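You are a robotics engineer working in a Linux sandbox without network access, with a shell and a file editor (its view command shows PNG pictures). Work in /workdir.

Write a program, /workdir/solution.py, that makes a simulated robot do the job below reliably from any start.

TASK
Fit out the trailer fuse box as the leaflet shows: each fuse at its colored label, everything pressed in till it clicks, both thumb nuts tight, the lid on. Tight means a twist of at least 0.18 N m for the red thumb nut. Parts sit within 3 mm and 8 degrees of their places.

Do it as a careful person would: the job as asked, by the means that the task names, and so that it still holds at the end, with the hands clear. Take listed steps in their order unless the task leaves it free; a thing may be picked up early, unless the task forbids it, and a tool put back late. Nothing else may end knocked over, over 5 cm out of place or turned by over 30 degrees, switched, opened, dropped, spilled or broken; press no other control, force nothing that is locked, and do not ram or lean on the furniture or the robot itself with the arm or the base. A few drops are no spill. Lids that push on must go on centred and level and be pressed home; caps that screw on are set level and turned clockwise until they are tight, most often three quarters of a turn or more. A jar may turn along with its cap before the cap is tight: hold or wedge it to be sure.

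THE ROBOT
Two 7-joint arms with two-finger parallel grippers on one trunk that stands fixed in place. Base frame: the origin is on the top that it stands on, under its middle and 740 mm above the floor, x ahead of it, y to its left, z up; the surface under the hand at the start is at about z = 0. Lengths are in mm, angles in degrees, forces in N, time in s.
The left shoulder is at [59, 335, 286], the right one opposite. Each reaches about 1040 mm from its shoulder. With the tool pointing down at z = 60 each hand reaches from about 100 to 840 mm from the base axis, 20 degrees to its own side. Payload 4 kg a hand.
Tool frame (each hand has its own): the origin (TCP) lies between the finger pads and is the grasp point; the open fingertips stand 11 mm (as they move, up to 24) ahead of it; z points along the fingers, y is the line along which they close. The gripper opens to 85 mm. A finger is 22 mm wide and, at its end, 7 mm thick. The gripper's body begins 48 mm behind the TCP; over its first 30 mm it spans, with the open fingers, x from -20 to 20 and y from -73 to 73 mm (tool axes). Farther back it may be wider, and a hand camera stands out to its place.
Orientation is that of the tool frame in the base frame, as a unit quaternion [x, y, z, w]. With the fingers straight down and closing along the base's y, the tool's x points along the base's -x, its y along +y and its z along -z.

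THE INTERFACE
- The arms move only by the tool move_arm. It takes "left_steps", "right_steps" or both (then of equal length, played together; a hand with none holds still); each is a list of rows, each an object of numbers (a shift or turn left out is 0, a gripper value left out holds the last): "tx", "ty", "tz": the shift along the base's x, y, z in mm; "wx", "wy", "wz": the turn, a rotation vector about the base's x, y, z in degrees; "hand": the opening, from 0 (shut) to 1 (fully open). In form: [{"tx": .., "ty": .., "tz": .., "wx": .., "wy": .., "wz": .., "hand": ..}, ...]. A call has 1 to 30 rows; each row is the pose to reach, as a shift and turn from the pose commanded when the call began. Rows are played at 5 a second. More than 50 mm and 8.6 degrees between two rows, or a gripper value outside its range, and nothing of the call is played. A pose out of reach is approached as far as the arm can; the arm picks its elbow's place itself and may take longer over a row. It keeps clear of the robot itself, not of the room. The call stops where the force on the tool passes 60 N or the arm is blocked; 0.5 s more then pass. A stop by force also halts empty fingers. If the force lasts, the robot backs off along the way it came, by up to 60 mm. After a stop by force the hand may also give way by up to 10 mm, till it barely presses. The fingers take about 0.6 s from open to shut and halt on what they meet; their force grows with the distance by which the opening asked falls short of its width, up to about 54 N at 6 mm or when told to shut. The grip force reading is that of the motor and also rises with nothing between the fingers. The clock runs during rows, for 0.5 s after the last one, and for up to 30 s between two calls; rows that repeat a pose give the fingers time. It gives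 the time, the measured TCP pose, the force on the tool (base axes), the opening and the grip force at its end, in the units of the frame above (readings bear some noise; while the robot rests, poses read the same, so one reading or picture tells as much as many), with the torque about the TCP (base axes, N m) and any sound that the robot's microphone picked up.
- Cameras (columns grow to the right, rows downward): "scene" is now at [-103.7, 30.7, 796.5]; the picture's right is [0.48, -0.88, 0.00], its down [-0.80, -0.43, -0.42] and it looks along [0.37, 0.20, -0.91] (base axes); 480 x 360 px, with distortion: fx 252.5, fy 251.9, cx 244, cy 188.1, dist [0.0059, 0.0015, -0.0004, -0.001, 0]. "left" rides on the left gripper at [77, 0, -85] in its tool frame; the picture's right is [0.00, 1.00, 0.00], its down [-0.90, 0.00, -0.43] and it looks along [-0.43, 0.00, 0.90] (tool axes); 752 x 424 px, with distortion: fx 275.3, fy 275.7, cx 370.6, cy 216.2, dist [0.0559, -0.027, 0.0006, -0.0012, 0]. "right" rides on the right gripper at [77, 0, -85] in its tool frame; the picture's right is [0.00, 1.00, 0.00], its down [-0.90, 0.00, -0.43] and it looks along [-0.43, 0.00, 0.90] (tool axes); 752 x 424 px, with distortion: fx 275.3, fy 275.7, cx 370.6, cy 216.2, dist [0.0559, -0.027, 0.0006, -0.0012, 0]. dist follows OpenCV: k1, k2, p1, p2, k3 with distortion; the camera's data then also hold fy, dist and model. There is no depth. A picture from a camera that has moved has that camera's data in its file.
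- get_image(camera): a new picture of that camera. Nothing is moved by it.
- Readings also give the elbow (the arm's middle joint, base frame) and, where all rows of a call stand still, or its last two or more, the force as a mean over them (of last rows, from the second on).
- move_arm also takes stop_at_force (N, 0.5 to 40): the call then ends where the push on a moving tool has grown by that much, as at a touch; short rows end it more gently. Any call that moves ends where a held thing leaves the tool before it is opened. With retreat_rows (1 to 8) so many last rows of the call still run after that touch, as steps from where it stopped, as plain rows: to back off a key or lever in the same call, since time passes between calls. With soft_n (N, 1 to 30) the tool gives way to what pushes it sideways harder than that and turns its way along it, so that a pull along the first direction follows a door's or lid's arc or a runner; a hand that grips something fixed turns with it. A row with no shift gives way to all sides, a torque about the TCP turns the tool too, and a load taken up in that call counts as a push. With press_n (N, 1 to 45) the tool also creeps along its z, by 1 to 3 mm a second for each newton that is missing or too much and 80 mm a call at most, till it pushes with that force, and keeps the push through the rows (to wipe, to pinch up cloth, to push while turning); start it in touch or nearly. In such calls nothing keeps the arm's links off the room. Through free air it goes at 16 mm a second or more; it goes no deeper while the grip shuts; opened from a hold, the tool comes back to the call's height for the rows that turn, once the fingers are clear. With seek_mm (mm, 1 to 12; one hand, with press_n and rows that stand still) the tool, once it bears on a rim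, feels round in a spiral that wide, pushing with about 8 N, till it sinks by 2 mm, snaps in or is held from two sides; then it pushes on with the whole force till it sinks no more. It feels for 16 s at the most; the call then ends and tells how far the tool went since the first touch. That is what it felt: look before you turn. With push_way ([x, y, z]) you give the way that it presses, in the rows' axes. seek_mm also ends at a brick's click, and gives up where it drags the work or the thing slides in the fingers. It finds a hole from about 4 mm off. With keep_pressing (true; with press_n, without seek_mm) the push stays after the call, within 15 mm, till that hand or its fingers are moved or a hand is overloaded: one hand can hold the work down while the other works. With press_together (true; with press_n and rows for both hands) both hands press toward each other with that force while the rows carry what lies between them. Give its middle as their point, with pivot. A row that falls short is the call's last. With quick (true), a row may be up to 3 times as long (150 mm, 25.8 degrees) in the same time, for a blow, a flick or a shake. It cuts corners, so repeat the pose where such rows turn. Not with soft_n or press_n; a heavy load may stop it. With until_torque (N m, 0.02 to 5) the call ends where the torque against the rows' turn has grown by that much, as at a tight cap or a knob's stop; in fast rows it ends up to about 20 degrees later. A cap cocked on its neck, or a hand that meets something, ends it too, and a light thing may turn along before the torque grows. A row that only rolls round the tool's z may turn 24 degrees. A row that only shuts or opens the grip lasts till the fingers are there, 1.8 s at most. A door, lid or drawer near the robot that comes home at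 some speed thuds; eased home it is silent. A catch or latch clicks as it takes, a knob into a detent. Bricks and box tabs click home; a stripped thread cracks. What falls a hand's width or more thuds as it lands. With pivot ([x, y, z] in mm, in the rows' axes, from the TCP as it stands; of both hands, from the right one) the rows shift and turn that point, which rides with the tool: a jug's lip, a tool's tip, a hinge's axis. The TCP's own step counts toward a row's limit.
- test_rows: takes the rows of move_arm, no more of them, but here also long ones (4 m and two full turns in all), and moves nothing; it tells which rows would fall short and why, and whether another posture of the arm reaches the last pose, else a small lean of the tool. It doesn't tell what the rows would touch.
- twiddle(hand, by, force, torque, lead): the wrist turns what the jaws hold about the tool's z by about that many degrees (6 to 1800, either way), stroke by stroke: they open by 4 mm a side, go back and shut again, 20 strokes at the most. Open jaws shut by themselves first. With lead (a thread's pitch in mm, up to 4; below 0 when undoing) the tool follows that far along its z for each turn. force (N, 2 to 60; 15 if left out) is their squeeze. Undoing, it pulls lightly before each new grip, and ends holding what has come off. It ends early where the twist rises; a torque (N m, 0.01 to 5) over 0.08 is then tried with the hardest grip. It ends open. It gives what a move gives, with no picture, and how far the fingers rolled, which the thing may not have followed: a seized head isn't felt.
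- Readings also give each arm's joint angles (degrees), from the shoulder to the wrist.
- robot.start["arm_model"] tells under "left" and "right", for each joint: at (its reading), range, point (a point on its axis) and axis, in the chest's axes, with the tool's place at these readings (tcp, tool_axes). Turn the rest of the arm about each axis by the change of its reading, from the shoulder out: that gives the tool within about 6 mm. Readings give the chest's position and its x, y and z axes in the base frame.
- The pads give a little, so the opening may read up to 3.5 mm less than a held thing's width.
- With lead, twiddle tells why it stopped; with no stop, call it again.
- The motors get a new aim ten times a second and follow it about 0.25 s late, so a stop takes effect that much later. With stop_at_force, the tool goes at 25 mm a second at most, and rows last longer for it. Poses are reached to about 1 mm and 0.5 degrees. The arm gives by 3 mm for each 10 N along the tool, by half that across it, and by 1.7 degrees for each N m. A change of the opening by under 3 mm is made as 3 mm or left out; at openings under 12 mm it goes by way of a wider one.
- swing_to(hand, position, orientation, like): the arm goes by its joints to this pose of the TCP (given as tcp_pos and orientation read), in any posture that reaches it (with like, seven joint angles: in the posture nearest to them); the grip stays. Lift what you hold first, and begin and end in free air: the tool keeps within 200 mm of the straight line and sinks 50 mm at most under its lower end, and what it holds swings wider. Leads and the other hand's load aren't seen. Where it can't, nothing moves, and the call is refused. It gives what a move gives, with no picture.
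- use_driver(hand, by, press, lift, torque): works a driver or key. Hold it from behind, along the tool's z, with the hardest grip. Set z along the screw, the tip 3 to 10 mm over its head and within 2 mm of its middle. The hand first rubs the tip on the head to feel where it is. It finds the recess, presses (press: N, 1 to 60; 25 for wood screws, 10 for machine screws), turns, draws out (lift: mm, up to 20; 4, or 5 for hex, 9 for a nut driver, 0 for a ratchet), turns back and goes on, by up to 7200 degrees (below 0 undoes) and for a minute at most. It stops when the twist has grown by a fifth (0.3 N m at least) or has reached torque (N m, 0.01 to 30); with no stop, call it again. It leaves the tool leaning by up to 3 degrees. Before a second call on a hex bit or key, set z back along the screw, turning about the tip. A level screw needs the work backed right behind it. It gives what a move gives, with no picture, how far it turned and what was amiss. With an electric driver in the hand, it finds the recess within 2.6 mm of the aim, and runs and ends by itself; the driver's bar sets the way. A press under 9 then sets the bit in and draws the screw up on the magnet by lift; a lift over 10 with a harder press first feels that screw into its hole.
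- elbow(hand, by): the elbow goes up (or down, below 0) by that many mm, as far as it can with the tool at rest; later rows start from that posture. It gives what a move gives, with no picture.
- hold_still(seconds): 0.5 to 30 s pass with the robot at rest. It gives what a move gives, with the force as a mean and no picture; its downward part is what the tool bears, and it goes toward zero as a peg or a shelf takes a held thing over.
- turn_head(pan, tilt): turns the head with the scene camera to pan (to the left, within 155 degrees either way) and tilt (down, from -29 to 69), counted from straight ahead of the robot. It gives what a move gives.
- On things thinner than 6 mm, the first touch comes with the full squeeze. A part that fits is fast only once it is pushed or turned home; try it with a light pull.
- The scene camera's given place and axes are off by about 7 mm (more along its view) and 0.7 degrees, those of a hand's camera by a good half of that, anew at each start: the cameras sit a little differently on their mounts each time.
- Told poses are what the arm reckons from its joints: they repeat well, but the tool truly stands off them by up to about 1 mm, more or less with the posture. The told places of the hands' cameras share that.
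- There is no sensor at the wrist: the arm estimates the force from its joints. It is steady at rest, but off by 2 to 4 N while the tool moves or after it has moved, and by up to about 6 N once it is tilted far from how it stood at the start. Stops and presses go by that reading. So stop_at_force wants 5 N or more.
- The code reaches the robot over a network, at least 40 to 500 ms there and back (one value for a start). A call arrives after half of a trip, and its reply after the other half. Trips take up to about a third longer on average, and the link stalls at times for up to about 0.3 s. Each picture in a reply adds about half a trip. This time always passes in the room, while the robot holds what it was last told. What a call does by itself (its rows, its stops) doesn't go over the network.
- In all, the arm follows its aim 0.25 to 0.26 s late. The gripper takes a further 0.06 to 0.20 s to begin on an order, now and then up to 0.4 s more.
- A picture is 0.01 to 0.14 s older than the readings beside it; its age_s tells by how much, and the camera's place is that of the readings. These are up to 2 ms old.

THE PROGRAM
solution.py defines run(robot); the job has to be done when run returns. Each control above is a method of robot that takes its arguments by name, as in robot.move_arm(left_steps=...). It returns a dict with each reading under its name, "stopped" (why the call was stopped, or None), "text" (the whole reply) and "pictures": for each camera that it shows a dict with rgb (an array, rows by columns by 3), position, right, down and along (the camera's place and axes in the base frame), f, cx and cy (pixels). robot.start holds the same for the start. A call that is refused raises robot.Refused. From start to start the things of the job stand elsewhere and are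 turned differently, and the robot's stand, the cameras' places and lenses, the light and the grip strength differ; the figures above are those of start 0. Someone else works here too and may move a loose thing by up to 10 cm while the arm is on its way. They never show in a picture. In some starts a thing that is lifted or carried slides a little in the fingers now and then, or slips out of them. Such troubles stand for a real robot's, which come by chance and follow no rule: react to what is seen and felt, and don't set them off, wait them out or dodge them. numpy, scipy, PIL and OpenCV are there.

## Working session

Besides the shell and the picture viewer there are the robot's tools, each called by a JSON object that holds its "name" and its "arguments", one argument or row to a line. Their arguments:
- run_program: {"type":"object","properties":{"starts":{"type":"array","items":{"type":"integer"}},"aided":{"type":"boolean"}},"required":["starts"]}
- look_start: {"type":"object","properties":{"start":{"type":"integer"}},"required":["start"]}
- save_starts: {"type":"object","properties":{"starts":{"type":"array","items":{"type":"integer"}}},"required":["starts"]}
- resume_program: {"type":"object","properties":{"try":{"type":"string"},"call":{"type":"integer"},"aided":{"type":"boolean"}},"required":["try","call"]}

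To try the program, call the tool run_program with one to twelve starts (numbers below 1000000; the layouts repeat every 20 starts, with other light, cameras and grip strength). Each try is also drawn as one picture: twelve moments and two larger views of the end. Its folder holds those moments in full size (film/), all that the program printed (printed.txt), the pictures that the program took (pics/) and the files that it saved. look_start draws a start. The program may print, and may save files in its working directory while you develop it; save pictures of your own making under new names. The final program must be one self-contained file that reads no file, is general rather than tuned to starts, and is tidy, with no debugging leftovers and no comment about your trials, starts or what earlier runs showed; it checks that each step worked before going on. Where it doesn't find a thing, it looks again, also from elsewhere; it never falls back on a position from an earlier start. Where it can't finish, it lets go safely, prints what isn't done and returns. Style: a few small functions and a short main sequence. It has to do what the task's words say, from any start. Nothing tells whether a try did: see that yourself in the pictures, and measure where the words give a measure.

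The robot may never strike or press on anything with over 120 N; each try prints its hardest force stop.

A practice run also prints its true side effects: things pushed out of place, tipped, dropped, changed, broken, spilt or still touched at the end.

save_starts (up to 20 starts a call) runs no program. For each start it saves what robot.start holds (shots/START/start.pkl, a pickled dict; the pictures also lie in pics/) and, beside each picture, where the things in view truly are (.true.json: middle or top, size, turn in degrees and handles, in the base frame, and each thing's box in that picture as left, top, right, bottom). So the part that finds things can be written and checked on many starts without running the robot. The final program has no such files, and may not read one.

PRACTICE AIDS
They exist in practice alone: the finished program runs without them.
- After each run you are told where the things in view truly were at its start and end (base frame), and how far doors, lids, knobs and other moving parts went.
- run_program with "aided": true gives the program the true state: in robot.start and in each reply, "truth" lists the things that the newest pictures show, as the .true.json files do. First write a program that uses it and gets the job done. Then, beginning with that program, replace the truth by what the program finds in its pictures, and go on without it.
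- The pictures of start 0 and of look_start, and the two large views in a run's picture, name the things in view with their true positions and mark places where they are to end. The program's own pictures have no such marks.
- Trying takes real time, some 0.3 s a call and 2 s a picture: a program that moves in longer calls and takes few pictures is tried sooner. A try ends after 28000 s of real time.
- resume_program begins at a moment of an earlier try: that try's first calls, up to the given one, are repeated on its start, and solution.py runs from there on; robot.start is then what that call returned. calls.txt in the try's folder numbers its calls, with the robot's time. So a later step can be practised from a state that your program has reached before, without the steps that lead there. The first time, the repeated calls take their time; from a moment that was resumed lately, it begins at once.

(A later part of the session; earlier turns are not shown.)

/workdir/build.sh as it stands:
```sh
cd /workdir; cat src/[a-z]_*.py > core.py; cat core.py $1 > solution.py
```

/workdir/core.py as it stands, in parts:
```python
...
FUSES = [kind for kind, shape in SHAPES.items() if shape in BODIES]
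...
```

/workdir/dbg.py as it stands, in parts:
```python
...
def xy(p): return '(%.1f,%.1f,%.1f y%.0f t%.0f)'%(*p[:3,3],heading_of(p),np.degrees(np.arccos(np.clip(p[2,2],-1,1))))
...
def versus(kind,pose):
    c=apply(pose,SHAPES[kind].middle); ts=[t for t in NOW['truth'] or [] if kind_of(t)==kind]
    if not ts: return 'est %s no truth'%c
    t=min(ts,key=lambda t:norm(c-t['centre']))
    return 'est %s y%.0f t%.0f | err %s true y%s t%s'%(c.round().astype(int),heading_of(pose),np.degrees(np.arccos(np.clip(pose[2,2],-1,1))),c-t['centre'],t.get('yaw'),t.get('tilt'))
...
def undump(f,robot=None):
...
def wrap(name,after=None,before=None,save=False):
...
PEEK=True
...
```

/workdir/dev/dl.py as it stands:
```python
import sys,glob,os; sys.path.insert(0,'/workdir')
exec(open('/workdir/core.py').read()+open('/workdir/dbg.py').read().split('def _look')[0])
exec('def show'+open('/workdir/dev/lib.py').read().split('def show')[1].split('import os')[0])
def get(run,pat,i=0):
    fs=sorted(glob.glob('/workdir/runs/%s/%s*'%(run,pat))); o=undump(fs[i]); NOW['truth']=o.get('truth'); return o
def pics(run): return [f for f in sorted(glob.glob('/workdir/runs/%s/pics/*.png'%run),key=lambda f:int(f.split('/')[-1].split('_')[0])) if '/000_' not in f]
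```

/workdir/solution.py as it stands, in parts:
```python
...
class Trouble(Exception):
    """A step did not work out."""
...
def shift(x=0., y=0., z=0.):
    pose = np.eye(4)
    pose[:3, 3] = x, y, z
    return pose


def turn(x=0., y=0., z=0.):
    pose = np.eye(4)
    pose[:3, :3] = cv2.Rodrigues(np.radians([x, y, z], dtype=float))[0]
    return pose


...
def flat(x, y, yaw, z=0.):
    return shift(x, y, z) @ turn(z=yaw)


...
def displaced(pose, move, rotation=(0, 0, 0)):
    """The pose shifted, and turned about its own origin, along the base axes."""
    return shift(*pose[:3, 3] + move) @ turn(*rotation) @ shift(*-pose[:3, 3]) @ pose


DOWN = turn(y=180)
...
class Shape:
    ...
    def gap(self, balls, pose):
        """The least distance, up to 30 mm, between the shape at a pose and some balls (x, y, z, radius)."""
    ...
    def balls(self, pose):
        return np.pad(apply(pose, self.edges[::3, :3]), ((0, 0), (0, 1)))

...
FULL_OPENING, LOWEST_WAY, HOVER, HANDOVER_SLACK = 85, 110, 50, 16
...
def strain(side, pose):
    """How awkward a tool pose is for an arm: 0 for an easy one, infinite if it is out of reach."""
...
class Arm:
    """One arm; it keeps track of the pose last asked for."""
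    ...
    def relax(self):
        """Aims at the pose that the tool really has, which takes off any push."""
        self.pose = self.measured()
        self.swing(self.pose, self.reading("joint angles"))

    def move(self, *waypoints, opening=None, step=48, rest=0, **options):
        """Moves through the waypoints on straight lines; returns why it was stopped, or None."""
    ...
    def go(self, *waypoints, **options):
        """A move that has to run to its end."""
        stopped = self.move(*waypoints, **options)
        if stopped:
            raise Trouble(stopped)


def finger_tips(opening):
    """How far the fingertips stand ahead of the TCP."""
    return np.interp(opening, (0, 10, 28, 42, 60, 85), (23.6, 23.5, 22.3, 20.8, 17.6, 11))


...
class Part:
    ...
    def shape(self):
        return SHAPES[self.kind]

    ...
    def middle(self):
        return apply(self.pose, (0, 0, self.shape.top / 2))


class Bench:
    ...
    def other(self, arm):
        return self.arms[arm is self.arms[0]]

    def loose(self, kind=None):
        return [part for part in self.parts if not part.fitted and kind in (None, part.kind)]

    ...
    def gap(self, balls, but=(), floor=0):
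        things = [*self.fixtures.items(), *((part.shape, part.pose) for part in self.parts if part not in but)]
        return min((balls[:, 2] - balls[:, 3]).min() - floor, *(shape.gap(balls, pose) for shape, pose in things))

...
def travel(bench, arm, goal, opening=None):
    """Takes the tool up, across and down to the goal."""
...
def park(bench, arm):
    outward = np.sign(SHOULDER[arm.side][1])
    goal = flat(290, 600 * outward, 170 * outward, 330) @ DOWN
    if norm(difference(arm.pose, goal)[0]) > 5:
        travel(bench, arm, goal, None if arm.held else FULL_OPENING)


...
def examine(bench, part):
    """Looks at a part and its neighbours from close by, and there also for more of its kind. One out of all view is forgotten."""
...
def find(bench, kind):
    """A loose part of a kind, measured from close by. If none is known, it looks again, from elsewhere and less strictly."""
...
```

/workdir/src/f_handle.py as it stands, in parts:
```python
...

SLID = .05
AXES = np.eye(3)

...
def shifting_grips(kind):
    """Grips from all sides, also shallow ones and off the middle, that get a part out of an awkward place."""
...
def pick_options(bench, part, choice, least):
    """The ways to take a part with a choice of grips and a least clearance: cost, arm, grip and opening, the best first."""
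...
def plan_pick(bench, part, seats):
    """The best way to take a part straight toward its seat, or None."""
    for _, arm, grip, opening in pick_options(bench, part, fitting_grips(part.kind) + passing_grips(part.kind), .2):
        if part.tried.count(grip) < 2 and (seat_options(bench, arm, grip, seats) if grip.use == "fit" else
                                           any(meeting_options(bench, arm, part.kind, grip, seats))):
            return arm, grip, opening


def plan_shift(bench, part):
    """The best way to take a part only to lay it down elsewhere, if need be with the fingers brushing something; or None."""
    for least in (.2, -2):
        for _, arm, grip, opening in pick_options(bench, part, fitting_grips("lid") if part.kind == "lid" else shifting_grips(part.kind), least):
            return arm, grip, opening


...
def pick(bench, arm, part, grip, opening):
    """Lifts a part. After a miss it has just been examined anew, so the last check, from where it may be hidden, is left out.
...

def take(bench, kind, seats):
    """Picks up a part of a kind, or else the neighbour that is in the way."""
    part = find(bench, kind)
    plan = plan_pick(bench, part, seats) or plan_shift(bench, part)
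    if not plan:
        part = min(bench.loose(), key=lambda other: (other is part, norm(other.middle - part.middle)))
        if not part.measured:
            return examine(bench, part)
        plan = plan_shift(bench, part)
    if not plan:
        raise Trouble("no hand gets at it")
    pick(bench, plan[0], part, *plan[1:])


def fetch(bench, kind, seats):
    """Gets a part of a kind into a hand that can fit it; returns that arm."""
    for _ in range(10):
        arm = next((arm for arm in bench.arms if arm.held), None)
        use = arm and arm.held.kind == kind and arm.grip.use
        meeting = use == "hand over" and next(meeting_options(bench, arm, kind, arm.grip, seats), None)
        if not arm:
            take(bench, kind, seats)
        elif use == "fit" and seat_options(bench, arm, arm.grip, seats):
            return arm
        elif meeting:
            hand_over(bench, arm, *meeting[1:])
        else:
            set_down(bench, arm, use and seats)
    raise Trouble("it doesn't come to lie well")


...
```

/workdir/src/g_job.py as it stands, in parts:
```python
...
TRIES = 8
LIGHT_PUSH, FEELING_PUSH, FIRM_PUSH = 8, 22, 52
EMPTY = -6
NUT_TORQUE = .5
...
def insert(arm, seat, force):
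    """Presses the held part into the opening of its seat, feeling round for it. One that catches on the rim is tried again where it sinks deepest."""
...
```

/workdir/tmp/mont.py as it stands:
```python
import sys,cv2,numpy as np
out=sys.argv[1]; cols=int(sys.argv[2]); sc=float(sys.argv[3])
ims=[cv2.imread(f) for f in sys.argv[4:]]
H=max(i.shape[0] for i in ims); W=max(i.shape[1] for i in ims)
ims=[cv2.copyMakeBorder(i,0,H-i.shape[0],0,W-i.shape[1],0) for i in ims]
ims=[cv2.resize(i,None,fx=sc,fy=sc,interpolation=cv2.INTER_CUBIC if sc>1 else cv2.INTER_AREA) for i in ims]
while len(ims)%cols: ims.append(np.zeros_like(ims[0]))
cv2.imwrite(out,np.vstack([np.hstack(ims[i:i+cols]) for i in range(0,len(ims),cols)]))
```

```bash
cd /workdir && P=runs/052_start217/pics && python tmp/mont.py tmp/m.png 2 1 $P/598_left.png $P/601_left.png $P/604_left.png $P/608_left.png; cat lg ev; cat tmp/cfg_flip.py | head -40
```

```text
#!/bin/sh
# lg run fromstep tostep [pattern] : condensed log (default: only events)
awk -v a="$2" -v b="${3:-$2}" '/^STEP/{p=($2>=a&&$2<=b)} p' runs/$1/log.txt | grep "${4:-^STEP\| ! \|< measure\|< plan_[a-z]* (\|< pick\|< check\|< peek\|< press\|STOP.*left\|> set_down\|> push_home\|> survey\|HEARD}" | sed 's/  */ /g; s/np.float64//g; s/\[ /[/g; s/; the commanded.*//' | cut -c1-${W:-135}
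#!/bin/sh
# ev RUNPREFIX : unusual events of a batch
for f in runs/$1*/log.txt; do echo "== $(dirname $f | cut -c6-) $(tail -1 $f)"; awk '/^STEP/{st=$2" "$3; n=0} /< peek/{pk=$0; sub(/.*\| err/,"err",pk); sub(/seat.*/,"",pk); n=0} /< press/{n++; if((($5=="False" && st!~/main|thumb/) || n>1) && (n<4||$5=="True")) {print st, (n==1?pk:""), $0}} / ! /&&!/travel|hand_over|confirm/{print st,$0} /> push_home|> survey/&&st!~/^-1/{print st,$0} /STOP/&&!/twidd.*twist|stop_at_force|left the tool/{print st,$0}' $f | sed 's/  */ /g; s/\[ /[/g; s/< press //; s/; the commanded.*//' | cut -c1-${W:-150} | uniq -c | sed 's/^ *1 //'; done
TRIES=5; MAXFAIL=2; ONLY=[14,15,16]
def upset(bench,kind,how):
    """test set-up: leaves a part on its head or side on the table"""
    global LOGF
    keep,LOGF=LOGF,None
    seats=[flat(*STUDS[0],y,39.3) for y in range(0,360,45)] if kind=='nut' else [flat(0,-150,y,30) for y in (90,-90)]
    part=find(bench,kind); top=SHAPES[kind].top
    F=shift(z=top)@turn(y=180)
    if how=='head':
        if kind=='nut': plan=plan_pick(bench,part,seats)
        else:
            gs=[replace(g,use='shift') for s in (1,-1) for g in make_grips('fit',AXES[0],-AXES[2],(0,s*28,.6),18)]
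            plan=pick_options(bench,part,gs,-1)[0][1:]
        pick(bench,plan[0],part,*plan[1:]); arm=plan[0]
        arm.grip=replace(arm.grip,use='hand over',pose=inv(F)@arm.grip.pose)
        ch=globals()['check_hold']; globals()['check_hold']=lambda *a:None
        m=next(meeting_options(bench,arm,kind,arm.grip,seats)); hand_over(bench,arm,*m[1:]); globals()['check_hold']=ch
        set_down(bench,bench.other(arm),[])
    else:
        gs=[g for g in shifting_grips(kind) if abs(g.pose[2,2]+.707)<.01 and abs(g.pose[1,1])>.9 and 24<g.width<30] if kind=='nut' else [g for s in (1,-1) for g in make_grips('shift',AXES[1],turn(y=45*s)[:3,2]*-1,(0,0,11),28)]
        plan=pick_options(bench,part,gs,-3)[0][1:]; pick(bench,plan[0],part,*plan[1:])
        rp=globals()['resting_poses']; globals()['resting_poses']=lambda k:[(0,r) for c,r in rp(k) if abs(r[2,2])<.1]
        set_down(bench,plan[0],[]); globals()['resting_poses']=rp
    LOGF=keep
_gb=get_bearings
def get_bearings(bench):
    _gb(bench)
    odd=int(os.getcwd()[-1])%2 if os.getcwd()[-1].isdigit() else int(robot_seed(bench))%2
    for kind,how in (('main fuse',('head','side')[odd]),('nut','head'),('nut','side')):
        try:
            aside=[p for p in bench.loose(kind) if not p.measured]; bench.parts=[p for p in bench.parts if p not in aside]
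            for p in aside: p.fitted=True
            bench.parts+=aside; upset(bench,kind,how); log('UPSET',kind,how)
        except Exception as e: LOGF or globals().update(LOGF=open('log.txt','a',buffering=1)); log('UPSET failed',kind,how,traceback.format_exc()[-300:]); recover(bench)
        for p in aside: p.fitted=False
    for a in bench.arms: park(bench,a)
def robot_seed(bench): return bench.fixtures[BOX][1,3]<0
```

View /workdir/tmp/m.png

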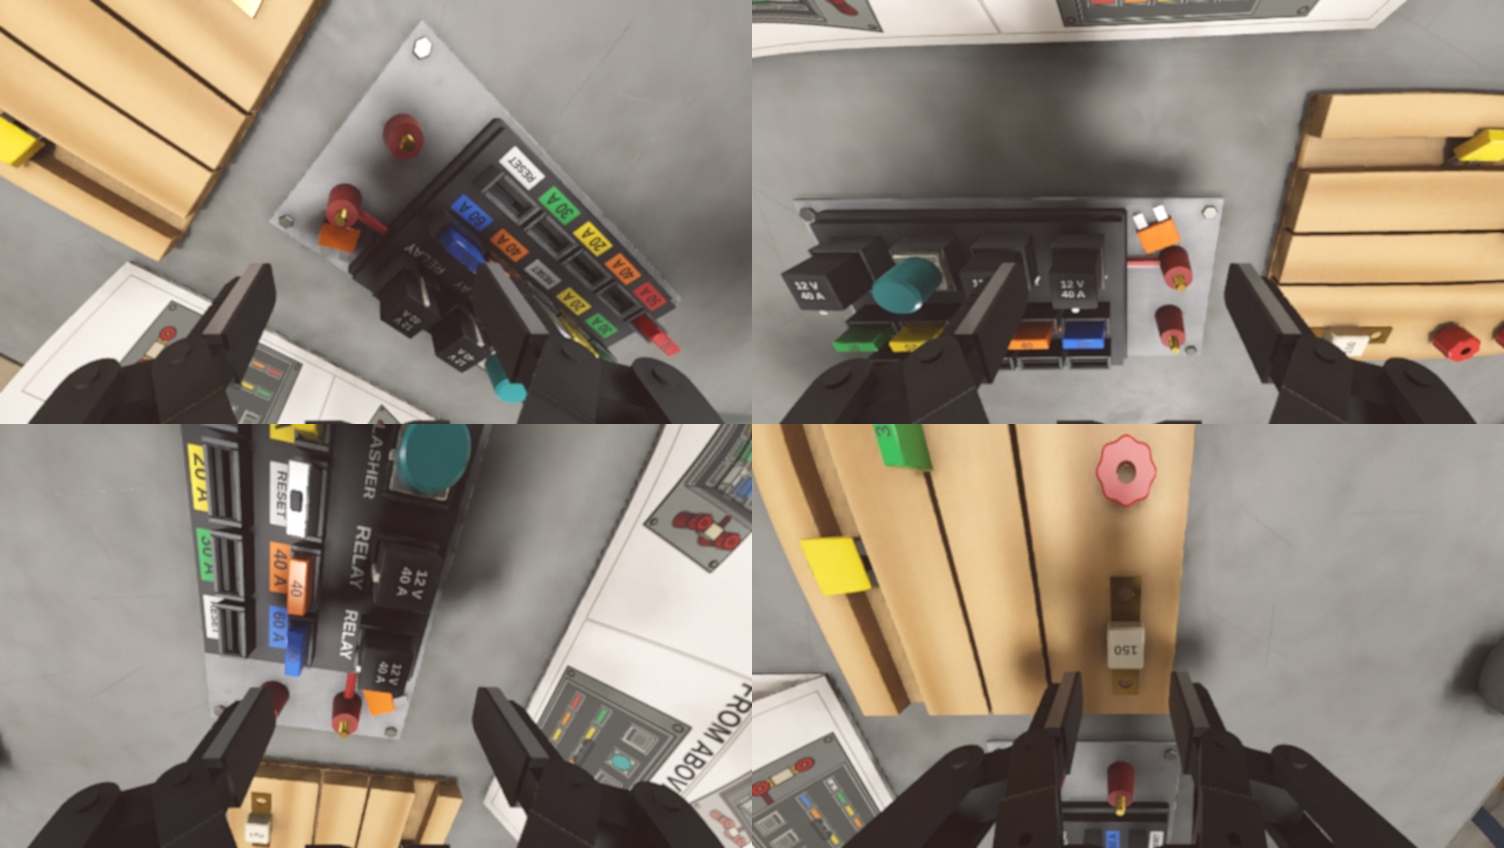

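```bash
cd /workdir && python - <<'E'
p='src/f_handle.py'; s=open(p).read()
a=s.index('def take(bench, kind, seats):'); b=s.index('def fetch(')
new='''def grips_after(bench, part, way):
    """How many grips would get at a part after it has slid some way; none if it would run into something."""
    swept = np.concatenate([part.shape.balls(displaced(part.pose, share * way + (0, 0, 3))) for share in (.3, .6, 1)])
    if bench.gap(swept) < 0:
        return 0
    return len(pick_options(bench, replace(part, pose=displaced(part.pose, way)), shifting_grips(part.kind), .2))


def drag(bench, part):
    """Sets the shut fingertips on a part that is hemmed in, and drags it to where the most grips get at it."""
    bench.parts.remove(part)
    way = max((DRAG * turn(z=yaw)[:3, 0] for yaw in range(0, 360, 20)), key=lambda way: grips_after(bench, part, way))
    height = part.shape.balls(part.pose)[:, 2].max() + finger_tips(0)
    stances = product(bench.arms, [flat(*part.middle[:2], yaw, height) @ DOWN for yaw in range(0, 360, 15)])
    room, arm, pose = max(((min(8, *(bench.room(arm, displaced(pose, share * way), 0) for share in (0, .5, 1))) - strain(arm.side, pose), arm, pose)
                           for arm, pose in stances), key=itemgetter(0))
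    bench.parts.insert(0, Part(part.kind, displaced(part.pose, way / 2)))
    if room < -2:
        raise Trouble("no hand gets at it")
    park(bench, bench.other(arm))
    travel(bench, arm, shift(z=HOVER) @ pose, 0)
    arm.move(shift(z=-8) @ pose, stop_at_force=6)
    arm.move(displaced(arm.pose, way), step=3, press_n=LIGHT_PUSH)
    arm.relax()
    arm.go(shift(z=HOVER) @ arm.pose)


def take(bench, kind, seats):
    """Picks up a part of a kind. If no hand gets at it, it picks up a neighbour that is in the way, or else drags the part clear."""
    wanted = find(bench, kind)
    plan = plan_pick(bench, wanted, seats)
    around = np.r_[wanted.middle, 20][None]
    for part in sorted(bench.loose(), key=lambda part: norm(part.middle - wanted.middle)):
        if part.shape.gap(around, part.pose) < 30:
            if not part.measured:
                return examine(bench, part)
            plan = plan or plan_shift(bench, part)
            if plan:
                return pick(bench, plan[0], part, *plan[1:])
    drag(bench, wanted)


'''
s=s[:a]+new+s[b:]
s=s.replace('SLID = .05\n','SLID, DRAG = .05, 35\nLIGHT_PUSH, FEELING_PUSH, FIRM_PUSH = 8, 22, 52\n')
open(p,'w').write(s)
p='src/g_job.py'; s=open(p).read()
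s=s.replace('LIGHT_PUSH, FEELING_PUSH, FIRM_PUSH = 8, 22, 52\n','')
open(p,'w').write(s)
E
sh build.sh "" && cp old/solution_052.py solution.py && cat > tmp/t16.py <<'E'
exec(open('/workdir/dev/dl.py').read())
import time
o=get('051_start77','a_*plan_shift',-2); b=o['bench']; part=o['args'][1]
b.parts.remove(part); t=time.time()
for yaw in range(0,360,20): print(yaw,grips_after(b,part,DRAG*turn(z=yaw)[:3,0]),end='; ')
print(time.time()-t)
b.parts.append(part)
for k in ('park','travel'): globals()[k]=lambda bench,arm,*a,k=k: print(k,arm.side,a and xy(a[0]))
Arm.move=lambda s,*a,**k: print('move',[xy(x) for x in a],k); Arm.relax=lambda s:None
drag(b,part)
E
python tmp/t16.py
```

```text
0 359; 20 258; 40 0; 60 0; 80 0; 100 0; 120 0; 140 0; 160 0; 180 0; 200 0; 220 0; 240 0; 260 0; 280 383; 300 551; 320 609; 340 545; 25.759734392166138
park left ()
travel right (406.8,133.5,86.6 y120 t180)
move ['(406.8,133.5,28.6 y120 t180)'] {'stop_at_force': 6}
move ['(316.7,-622.2,329.7 y10 t180)'] {'step': 3, 'press_n': 8}
move ['(289.9,-599.7,379.7 y10 t180)'] {}
```

```bash
cd /workdir && cat > cfg.py <<'E'
TRIES=8; MAXFAIL=2; ONLY=[0,1,2,3,7,8,10]
wrap('drag',lambda r,b,p:'',lambda b,p:(p.kind,versus(p.kind,p.pose)),save=True)
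_take=take; DRAGGED=set()
def take(bench,kind,seats):
    """test set-up: the first part of each step that lies on the box's plate or in the groove is dragged"""
    part=find(bench,kind); key=tuple(seats[0][:2,3])
    if key not in DRAGGED and part.pose[2,2]<.9 and part.middle[2]>(7 if kind in FUSES else 16):
        DRAGGED.add(key); return drag(bench,part)
    return _take(bench,kind,seats)
E
sh build.sh "dbg.py cfg.py"
```

```text
(no output)
```

{"name": "run_program", "arguments": {
  "starts": [217,215,216],
  "aided": true
}}

```text
start 217: the program ran to its end; ended at 1428 s after 798 calls; force stops 0; side effects: none; picture: runs/053_start217/film.png
truly, at the start (base frame, mm): main fuse middle [317.0, -21.0, 29.0], turned 1.0 degrees; green blade fuse middle [371.0, -126.0, 27.0], turned -89.0 degrees; yellow blade fuse middle [472.0, -66.0, 19.0], turned -89.0 degrees; circuit breaker middle [417.0, -171.0, 32.0], turned -89.0 degrees; orange blade fuse middle [370.0, 12.0, 27.0], turned -89.0 degrees; blue blade fuse middle [415.0, -33.0, 27.0], turned -89.0 degrees; red blade fuse middle [370.0, -34.0, 27.0], turned -89.0 degrees; orange blade fuse middle [412.0, 137.0, 9.0], turned -66.0 degrees; yellow blade fuse middle [371.0, -80.0, 27.0], turned -89.0 degrees; green blade fuse middle [416.0, -125.0, 27.0], turned -89.0 degrees; circuit breaker middle [372.0, -172.0, 32.0], turned -89.0 degrees; plug-in relay middle [295.0, 133.0, 18.0], turned 96.0 degrees; turn signal flasher middle [294.0, -244.0, 14.0], turned -68.0 degrees; plug-in relay middle [463.0, 129.0, 14.0], turned -8.0 degrees; plug-in relay middle [366.0, 72.0, 15.0], turned -112.0 degrees; red thumb nut middle [318.0, -111.0, 32.0], turned -89.0 degrees
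truly, at the end (base frame, mm): main fuse middle [317.0, -21.0, 29.0], turned 1.0 degrees; green blade fuse middle [371.0, -126.0, 27.0], turned -89.0 degrees; yellow blade fuse middle [472.0, -66.0, 19.0], turned -89.0 degrees; circuit breaker middle [417.0, -171.0, 32.0], turned -89.0 degrees; orange blade fuse middle [344.0, 230.0, 40.0], turned 90.0 degrees; blue blade fuse middle [344.0, 190.0, 40.0], turned -90.0 degrees; red blade fuse middle [370.0, -34.0, 27.0], turned -89.0 degrees; orange blade fuse middle [303.0, 310.0, 40.0], turned 90.0 degrees; yellow blade fuse middle [371.0, -80.0, 27.0], turned -89.0 degrees; green blade fuse middle [416.0, -125.0, 27.0], turned -89.0 degrees; circuit breaker middle [372.0, -172.0, 32.0], turned -89.0 degrees; plug-in relay middle [396.0, 192.0, 43.0], turned -90.0 degrees; turn signal flasher middle [396.0, 296.0, 45.0], turned -91.0 degrees; plug-in relay middle [396.0, 244.0, 43.0], turned -90.0 degrees; plug-in relay middle [395.0, 348.0, 43.0], turned -90.0 degrees; red thumb nut middle [318.0, -111.0, 32.0], turned -89.0 degrees
flasher at (47, 26): it isn't where it should be
flasher at (47, 26): it doesn't click

start 215: the program ran to its end; ended at 1802 s after 904 calls; force stops 0; side effects: none; picture: runs/053_start215/film.png
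truly, at the start (base frame, mm): main fuse middle [260.0, -20.0, 29.0], turned -3.0 degrees; green blade fuse middle [306.0, -129.0, 27.0], turned -93.0 degrees; yellow blade fuse middle [354.0, -86.0, 27.0], turned -93.0 degrees; circuit breaker middle [348.0, -178.0, 32.0], turned -93.0 degrees; orange blade fuse middle [331.0, 144.0, 16.0], turned 61.0 degrees; blue blade fuse middle [415.0, -13.0, 19.0], turned -94.0 degrees; red blade fuse middle [312.0, -37.0, 27.0], turned -93.0 degrees; orange blade fuse middle [414.0, 87.0, 9.0], turned -139.0 degrees; yellow blade fuse middle [309.0, -83.0, 27.0], turned -93.0 degrees; green blade fuse middle [351.0, -132.0, 27.0], turned -93.0 degrees; circuit breaker middle [303.0, -175.0, 32.0], turned -93.0 degrees; plug-in relay middle [502.0, 138.0, 14.0], turned 3.0 degrees; turn signal flasher middle [423.0, 128.0, 18.0], turned 116.0 degrees; plug-in relay middle [464.0, -70.0, 14.0], turned 66.0 degrees; plug-in relay middle [389.0, -253.0, 14.0], turned 73.0 degrees; red thumb nut middle [254.0, -110.0, 32.0], turned -93.0 degrees
truly, at the end (base frame, mm): main fuse middle [273.0, -14.0, 29.0], turned -6.0 degrees; green blade fuse middle [315.0, -125.0, 27.0], turned -96.0 degrees; yellow blade fuse middle [364.0, -83.0, 27.0], turned -96.0 degrees; circuit breaker middle [355.0, -175.0, 32.0], turned -96.0 degrees; orange blade fuse middle [303.0, 311.0, 40.0], turned 90.0 degrees; blue blade fuse middle [344.0, 190.0, 40.0], turned 90.0 degrees; red blade fuse middle [324.0, -33.0, 27.0], turned -96.0 degrees; orange blade fuse middle [344.0, 231.0, 40.0], turned 90.0 degrees; yellow blade fuse middle [320.0, -79.0, 27.0], turned -96.0 degrees; green blade fuse middle [360.0, -129.0, 27.0], turned -96.0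 degrees; circuit breaker middle [310.0, -170.0, 32.0], turned -96.0 degrees; plug-in relay middle [396.0, 348.0, 44.0], turned -90.0 degrees; turn signal flasher middle [396.0, 296.0, 45.0], turned -89.0 degrees; plug-in relay middle [396.0, 192.0, 43.0], turned -90.0 degrees; plug-in relay middle [396.0, 244.0, 43.0], turned -90.0 degrees; red thumb nut middle [264.0, -104.0, 32.0], turned -96.0 degrees
relay at (47, -78): stopped in row 1 (left hand): the held thing left the tool; the commanded pose is now the measured one
blue at (-6, -80): it isn't where it should be
blue at (-6, -80): it isn't where it should be
blue at (-6, -80): it isn't where it should be

start 216: the program ran to its end; ended at 1095 s after 499 calls; force stops 0; side effects: none; picture: runs/053_start216/film.png
truly, at the start (base frame, mm): main fuse middle [307.0, -10.0, 29.0], turned 0.0 degrees; green blade fuse middle [360.0, -116.0, 27.0], turned -90.0 degrees; yellow blade fuse middle [597.0, -59.0, 5.0], turned 60.0 degrees; circuit breaker middle [405.0, -162.0, 32.0], turned -90.0 degrees; orange blade fuse middle [360.0, 22.0, 27.0], turned -90.0 degrees; blue blade fuse middle [405.0, -24.0, 27.0], turned -90.0 degrees; red blade fuse middle [360.0, -24.0, 27.0], turned -90.0 degrees; orange blade fuse middle [413.0, 89.0, 9.0], turned -144.0 degrees; yellow blade fuse middle [360.0, -70.0, 27.0], turned -90.0 degrees; green blade fuse middle [405.0, -116.0, 27.0], turned -90.0 degrees; circuit breaker middle [360.0, -162.0, 32.0], turned -90.0 degrees; plug-in relay middle [542.0, -204.0, 14.0], turned -39.0 degrees; turn signal flasher middle [221.0, -178.0, 14.0], turned -163.0 degrees; plug-in relay middle [461.0, -107.0, 30.0], turned 52.0 degrees; plug-in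 relay middle [466.0, 155.0, 14.0], turned 61.0 degrees; red thumb nut middle [307.0, -100.0, 32.0], turned -90.0 degrees
truly, at the end (base frame, mm): main fuse middle [307.0, -10.0, 29.0], turned 0.0 degrees; green blade fuse middle [360.0, -116.0, 27.0], turned -90.0 degrees; yellow blade fuse middle [597.0, -59.0, 5.0], turned 60.0 degrees; circuit breaker middle [405.0, -162.0, 32.0], turned -90.0 degrees; orange blade fuse middle [344.0, 230.0, 40.0], turned 90.0 degrees; blue blade fuse middle [344.0, 190.0, 40.0], turned -90.0 degrees; red blade fuse middle [360.0, -24.0, 27.0], turned -90.0 degrees; orange blade fuse middle [303.0, 310.0, 40.0], turned 90.0 degrees; yellow blade fuse middle [360.0, -70.0, 27.0], turned -90.0 degrees; green blade fuse middle [405.0, -116.0, 27.0], turned -90.0 degrees; circuit breaker middle [360.0, -162.0, 32.0], turned -90.0 degrees; plug-in relay middle [396.0, 244.0, 43.0], turned -90.0 degrees; turn signal flasher middle [396.0, 296.0, 45.0], turned -89.0 degrees; plug-in relay middle [396.0, 192.0, 43.0], turned -90.0 degrees; plug-in relay middle [396.0, 348.0, 43.0], turned -90.0 degrees; red thumb nut middle [307.0, -100.0, 32.0], turned -90.0 degrees
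flasher at (47, 26): it isn't where it should be
```

```bash
cd /workdir && cp old/solution_052.py solution.py; for r in 217 215 216; do echo == $r; awk '/^STEP/{print $1,$2,$3} /> drag/{on=1} /< drag/{on=0; m=2} on&&!/travel|swing/{print} m>0&&/< measure|< plan_pick|< plan_shift/{print; m--}' runs/053_start$r/log.txt | grep -v "n[0-9]*  -> .* w 8[45]" | sed 's/np.float64//g; s/  */ /g' | cut -c1-200; done
```

```text
== 217
STEP -1 finding
STEP 0 relay
STEP 1 flasher
STEP 2 relay
STEP 3 relay
 > drag ('relay', 'est [295 132 18] y106 t90 | err [-0.3 -1.5 0. ] true y96.0 t90')
 #577 1014s move_ r n4 -> [288.5 131.2 105.2] F [2. 1.7 1.6] w 0.0 
 #578 1017s move_ r n2 {'stop_at_force': 6} -> [288.5 131. 56.4] F [1.5 1.5 2.9] w 0.0 STOP the force on the tool changed by as much as was asked; the c 
 #580 1021s move_ r n12 {'press_n': 8} -> [256.5 120.8 56.6] F [3.3 2.5 8.6] M [-0.16, 0.22, -0.05] w 0.0 
 #582 1023s move_ r n2 -> [256.5 120.6 106.9] F [ 3.5 0.6 -0.9] w 0.0 
 < measure ('relay', True, 'est [276 125 18] y109 t90 | err [-0.3 -0.6 0. ] true y-170.0 t90')
 < plan_pick ('right', 'hand over', (42.0), '(280.5,127.0,38.0 y19 t180)')
STEP 7 orange
STEP 8 blue
STEP 10 orange
 > drag ('orange', 'est [411 137 9] y-98 t90 | err [-1. 0.3 -0.5] true y-66.0 t90')
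 #708 1248s move_ r n2 -> [405.6 134.8 86.7] F [ 3.2 -0.7 1.7] w 0.0 
 #709 1251s move_ r n2 {'stop_at_force': 6} -> [405.5 135.1 37.4] F [2.5 2.1 0.5] w 0.0 STOP the force on the tool changed by as much as was asked; the c 
 #711 1255s move_ r n12 {'press_n': 8} -> [432. 114.4 37.3] F [0.3 1.3 8.2] M [-0.13, 0.22, -0.08] w 0.0 
 #713 1257s move_ r n2 -> [431.9 113.9 87.7] F [2. 2.5 0. ] w 0.0 
 < measure ('orange', True, 'est [434 121 9] y-167 t90 | err [ 0.3 -0.3 -0.5] true y-68.0 t90')
 < plan_pick None
== 215
STEP -1 finding
STEP 0 relay
STEP 1 flasher
 > drag ('flasher', 'est [422 127 18] y26 t90 | err [-1.1 -0.7 0. ] true y116.0 t91')
 #122 350s move_ l n2 -> [420.1 133.1 105.6] F [ 1.1 -1.1 -0.4] w 0.0 
 #123 353s move_ l n2 {'stop_at_force': 6} -> [420.8 133.1 55.7] F [-0.4 -0.3 2.1] w 0.0 STOP the force on the tool changed by as much as was asked; the c 
 #125 357s move_ l n12 {'press_n': 8} -> [455.5 133.1 51.8] F [-1.4 0.9 4.6] w 0.0 
 #127 358s move_ l n2 -> [455.3 133. 101.6] F [-1.4 2.2 0.1] w 0.0 
 < measure ('flasher', True, 'est [451 129 14] y18 t90 | err [-0.3 -0.7 -0. ] true y109.0 t91')
 < plan_pick ('right', 'hand over', (46.5), '(452.9,122.7,29.0 y108 t180)')
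STEP 2 relay
STEP 3 relay
STEP 7 orange
 > drag ('orange', 'est [413 86 9] y72 t90 | err [-0.8 -0.8 -0.5] true y-139.0 t90')
 #496 936s move_ l n2 -> [408.5 90.7 86.6] F [-1.1 0. 1.8] w 0.0 
 #497 939s move_ l n2 {'stop_at_force': 6} -> [409.7 90.4 36.9] F [ 0.7 -1.5 -0.7] w 0.0 STOP the force on the tool changed by as much as was asked; the c 
 #499 942s move_ l n12 {'press_n': 8} -> [442.1 77.9 34.8] F [-2. 0.8 6. ] w 0.0 
 #501 944s move_ l n2 -> [442.5 77.9 84.6] F [-0.3 -0.9 -2.7] w 0.0 
 < measure ('orange', True, 'est [439 76 5] y130 t74 | err [-1.1 -0.4 0.1] true y-141.0 t72')
 < plan_pick None
STEP 8 blue
 > drag ('blue', 'est [414 -14 19] y175 t49 | err [-0.9 -0.6 0.4] true y-94.0 t47')
 #588 1134s move_ l n2 -> [418.8 -13.8 107. ] F [2.1 0.4 0.2] w 0.0 
 #589 1136s move_ l n2 {'stop_at_force': 6} -> [418.8 -13.7 57.4] F [0.6 0.5 3. ] w 0.0 STOP the force on the tool changed by as much as was asked; the c 
 #591 1140s move_ l n12 {'press_n': 8} -> [453.1 -13.6 52.9] F [-1.7 -0.9 0.6] w 0.0 
 #593 1142s move_ l n2 -> [453.1 -13.7 102.8] F [ 0.3 1.8 -0.5] w 0.0 
 < measure ('blue', True, 'est [438 -15 25] y180 t119 | err [ 9.4 -2.3 5.6] true y-96.0 t47')
 < plan_pick None
STEP 10 orange
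 > drag ('orange', 'est [330 143 16] y-86 t88 | err [-0.6 -0.8 0.3] true y61.0 t90')
 #824 1654s move_ r n2 -> [335.6 140.2 95.2] F [1. 0.6 0.5] w 0.0 
 #825 1658s move_ r n2 {'stop_at_force': 6} -> [335.5 139.5 41.8] F [ 0.7 -0.5 3.7] w 0.0 STOP the force on the tool changed by as much as was asked; the c 
 #827 1661s move_ r n12 {'press_n': 8} -> [368.8 139.9 36.9] F [-3.2 0.7 6.9] M [-0.2, 0.17, 0.16] w 0.0 
 #829 1663s move_ r n2 -> [368.5 139.5 87.1] F [2.4 0. 0.2] w 0.0 
 < measure ('orange', True, 'est [338 142 12] y150 t100 | err [1. 0.4 0.3] true y62.0 t103')
 < plan_pick None
== 216
STEP -1 finding
STEP 0 relay
STEP 1 flasher
STEP 2 relay
STEP 3 relay
STEP 7 orange
STEP 8 blue
STEP 10 orange
 > drag ('orange', 'est [413 89 9] y127 t90 | err [ 0.3 0.5 -0.5] true y-144.0 t90')
 #401 910s move_ l n2 -> [409.8 94.3 86.5] F [0.6 0.6 1.5] w 0.0 
 #402 913s move_ l n2 {'stop_at_force': 6} -> [410.2 94.6 36.3] F [ 1.5 -1.3 2.1] w 0.0 STOP the force on the tool changed by as much as was asked; the c 
 #404 917s move_ l n12 {'press_n': 8} -> [445.2 93.6 36.2] F [-1.3 -0.1 7.4] M [-0.04, 0.2, 0.06] w 0.0 
 #406 919s move_ l n2 -> [445.4 94.1 86.8] F [ 0.6 -1. 0. ] w 0.0 
 < measure ('orange', True, 'est [439 88 7] y-170 t84 | err [-0.8 0.1 -0.6] true y-142.0 t82')
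 < plan_pick None
```

```bash
cd /workdir && python - <<'E'
p='src/f_handle.py'; s=open(p).read()
a=s.index('def grips_after('); b=s.index('def fetch(')
new='''def ease_of_drag(bench, part, way):
    """How many grips would get at a part after it has slid some way; below zero, how deep it would run into something."""
    gap = min(bench.gap(part.shape.balls(displaced(part.pose, share * way + (0, 0, 3)))) for share in (.3, .6, 1))
    return gap if gap < 0 else len(pick_options(bench, replace(part, pose=displaced(part.pose, way)), shifting_grips(part.kind), .2))


def drag(bench, part):
    """Sets the shut fingertips on a part that is hemmed in, and drags it to where the most grips get at it."""
    bench.parts.remove(part)
    ways = [DRAG * turn(z=yaw)[:3, 0] for yaw in range(0, 360, 15)]
    ease, way = max(((ease_of_drag(bench, part, way), way) for way in ways), key=itemgetter(0))
    height = part.shape.balls(part.pose)[:, 2].max() + finger_tips(0)
    stances = product(bench.arms, [flat(*part.middle[:2], yaw, height) @ DOWN for yaw in range(0, 360, 15)])
    room, arm, pose = max(((min(8, *(bench.room(arm, displaced(pose, share * way), 0) for share in (0, .5, 1))) - strain(arm.side, pose), arm, pose)
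                           for arm, pose in stances), key=itemgetter(0))
    part = Part(part.kind, part.pose)
    bench.parts.insert(0, part)
    if min(ease, room) < -2:
        raise Trouble("no hand gets at it")
    park(bench, bench.other(arm))
    travel(bench, arm, shift(z=HOVER) @ pose, 0)
    arm.move(shift(z=-8) @ pose, stop_at_force=6)
    arm.move(displaced(arm.pose, way), step=3, press_n=LIGHT_PUSH)
    part.pose = displaced(part.pose, .7 * way)
    arm.relax()
    arm.go(shift(z=HOVER) @ arm.pose)


def take(bench, kind, seats):
    """Picks up a part of a kind. If no hand gets at it, it picks up a neighbour that is in the way, or else drags the part clear."""
    wanted = find(bench, kind)
    plan, around = plan_pick(bench, wanted, seats), np.r_[wanted.middle, 20][None]
    for part in sorted(bench.loose(), key=lambda part: norm(part.middle - wanted.middle)):
        if part.shape.gap(around, part.pose) < 30:
            if not part.measured:
                return examine(bench, part)
            plan = plan or len(part.tried) < 4 and plan_shift(bench, part)
            if plan:
                return pick(bench, plan[0], part, *plan[1:])
    drag(bench, wanted)


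'''
s=s[:a]+new+s[b:]
open(p,'w').write(s)
E
sh build.sh "" && awk 'length>150' solution.py; cp old/solution_052.py solution.py; cat > tmp/t16.py <<'E'
exec(open('/workdir/dev/dl.py').read())
for f in sorted(glob.glob('runs/053_start*/a_*_drag.pk')):
    o=undump(f); b=o['bench']; part=o['args'][1]; b.parts.remove(part)
    globals()['pick_options']=lambda *a:[1]
    print(f[5:],part.kind,[round(ease_of_drag(b,part,DRAG*turn(z=yaw)[:3,0])) for yaw in range(0,360,15)])
E
python tmp/t16.py; grep -v 'move_arm$\|swing_to$\|get_image$\|twiddle$' runs/052_start219/calls.txt | head; cat runs/052_start219/printed.txt
```

```text
053_start215/a_0120_drag.pk flasher [1, 1, 1, -2, -3, -4, -4, -7, -6, -5, -5, -9, -9, -7, -7, -7, -4, -4, -4, -3, 1, 1, 1, 1]
053_start215/a_0494_drag.pk orange [1, 1, 1, 1, 1, 1, 1, -8, -6, -5, -6, -5, 1, 1, 1, 1, 1, 1, 1, 1, 1, 1, 1, 1]
053_start215/a_0586_drag.pk blue [-6, -6, -6, -6, -5, 1, -3, -6, -6, -6, -6, -6, -6, -6, -6, -6, -6, -5, -1, -1, -6, -6, -6, -6]
053_start215/a_0820_drag.pk orange [-2, -5, -5, -5, -5, -5, -5, -5, -5, -5, -5, -5, -7, -7, -8, -9, -9, -9, -10, -9, -8, -5, -6, -5]
053_start216/a_0399_drag.pk orange [1, 1, 1, 1, 1, 1, 1, -3, -6, -3, -6, -6, -1, 1, 1, -2, -2, -6, -6, -6, -2, -2, 1, 1]
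053_start217/a_0576_drag.pk relay [-9, -8, -5, -4, -5, -5, -5, -5, -5, -4, -2, 1, 1, 1, 1, 1, -2, -5, -7, -9, -10, -10, -6, -8]
053_start217/a_0702_drag.pk orange [1, 1, -3, -4, -4, -4, -4, -4, -4, -4, -4, -6, -8, -7, -9, -7, -8, -4, 0, 1, 1, 1, 1, 1]
The fuse box is fitted out.
```

```bash
cd /workdir && cat > cfg.py <<'E'
TRIES=8; MAXFAIL=2; PEEK=False
wrap('drag',lambda r,b,p:'',lambda b,p:(p.kind,versus(p.kind,p.pose)),save=True)
E
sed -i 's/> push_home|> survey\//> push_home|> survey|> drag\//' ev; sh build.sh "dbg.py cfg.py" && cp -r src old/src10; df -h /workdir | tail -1
```

```text
/dev/vda        252G  9.3G   72G  12% /
```

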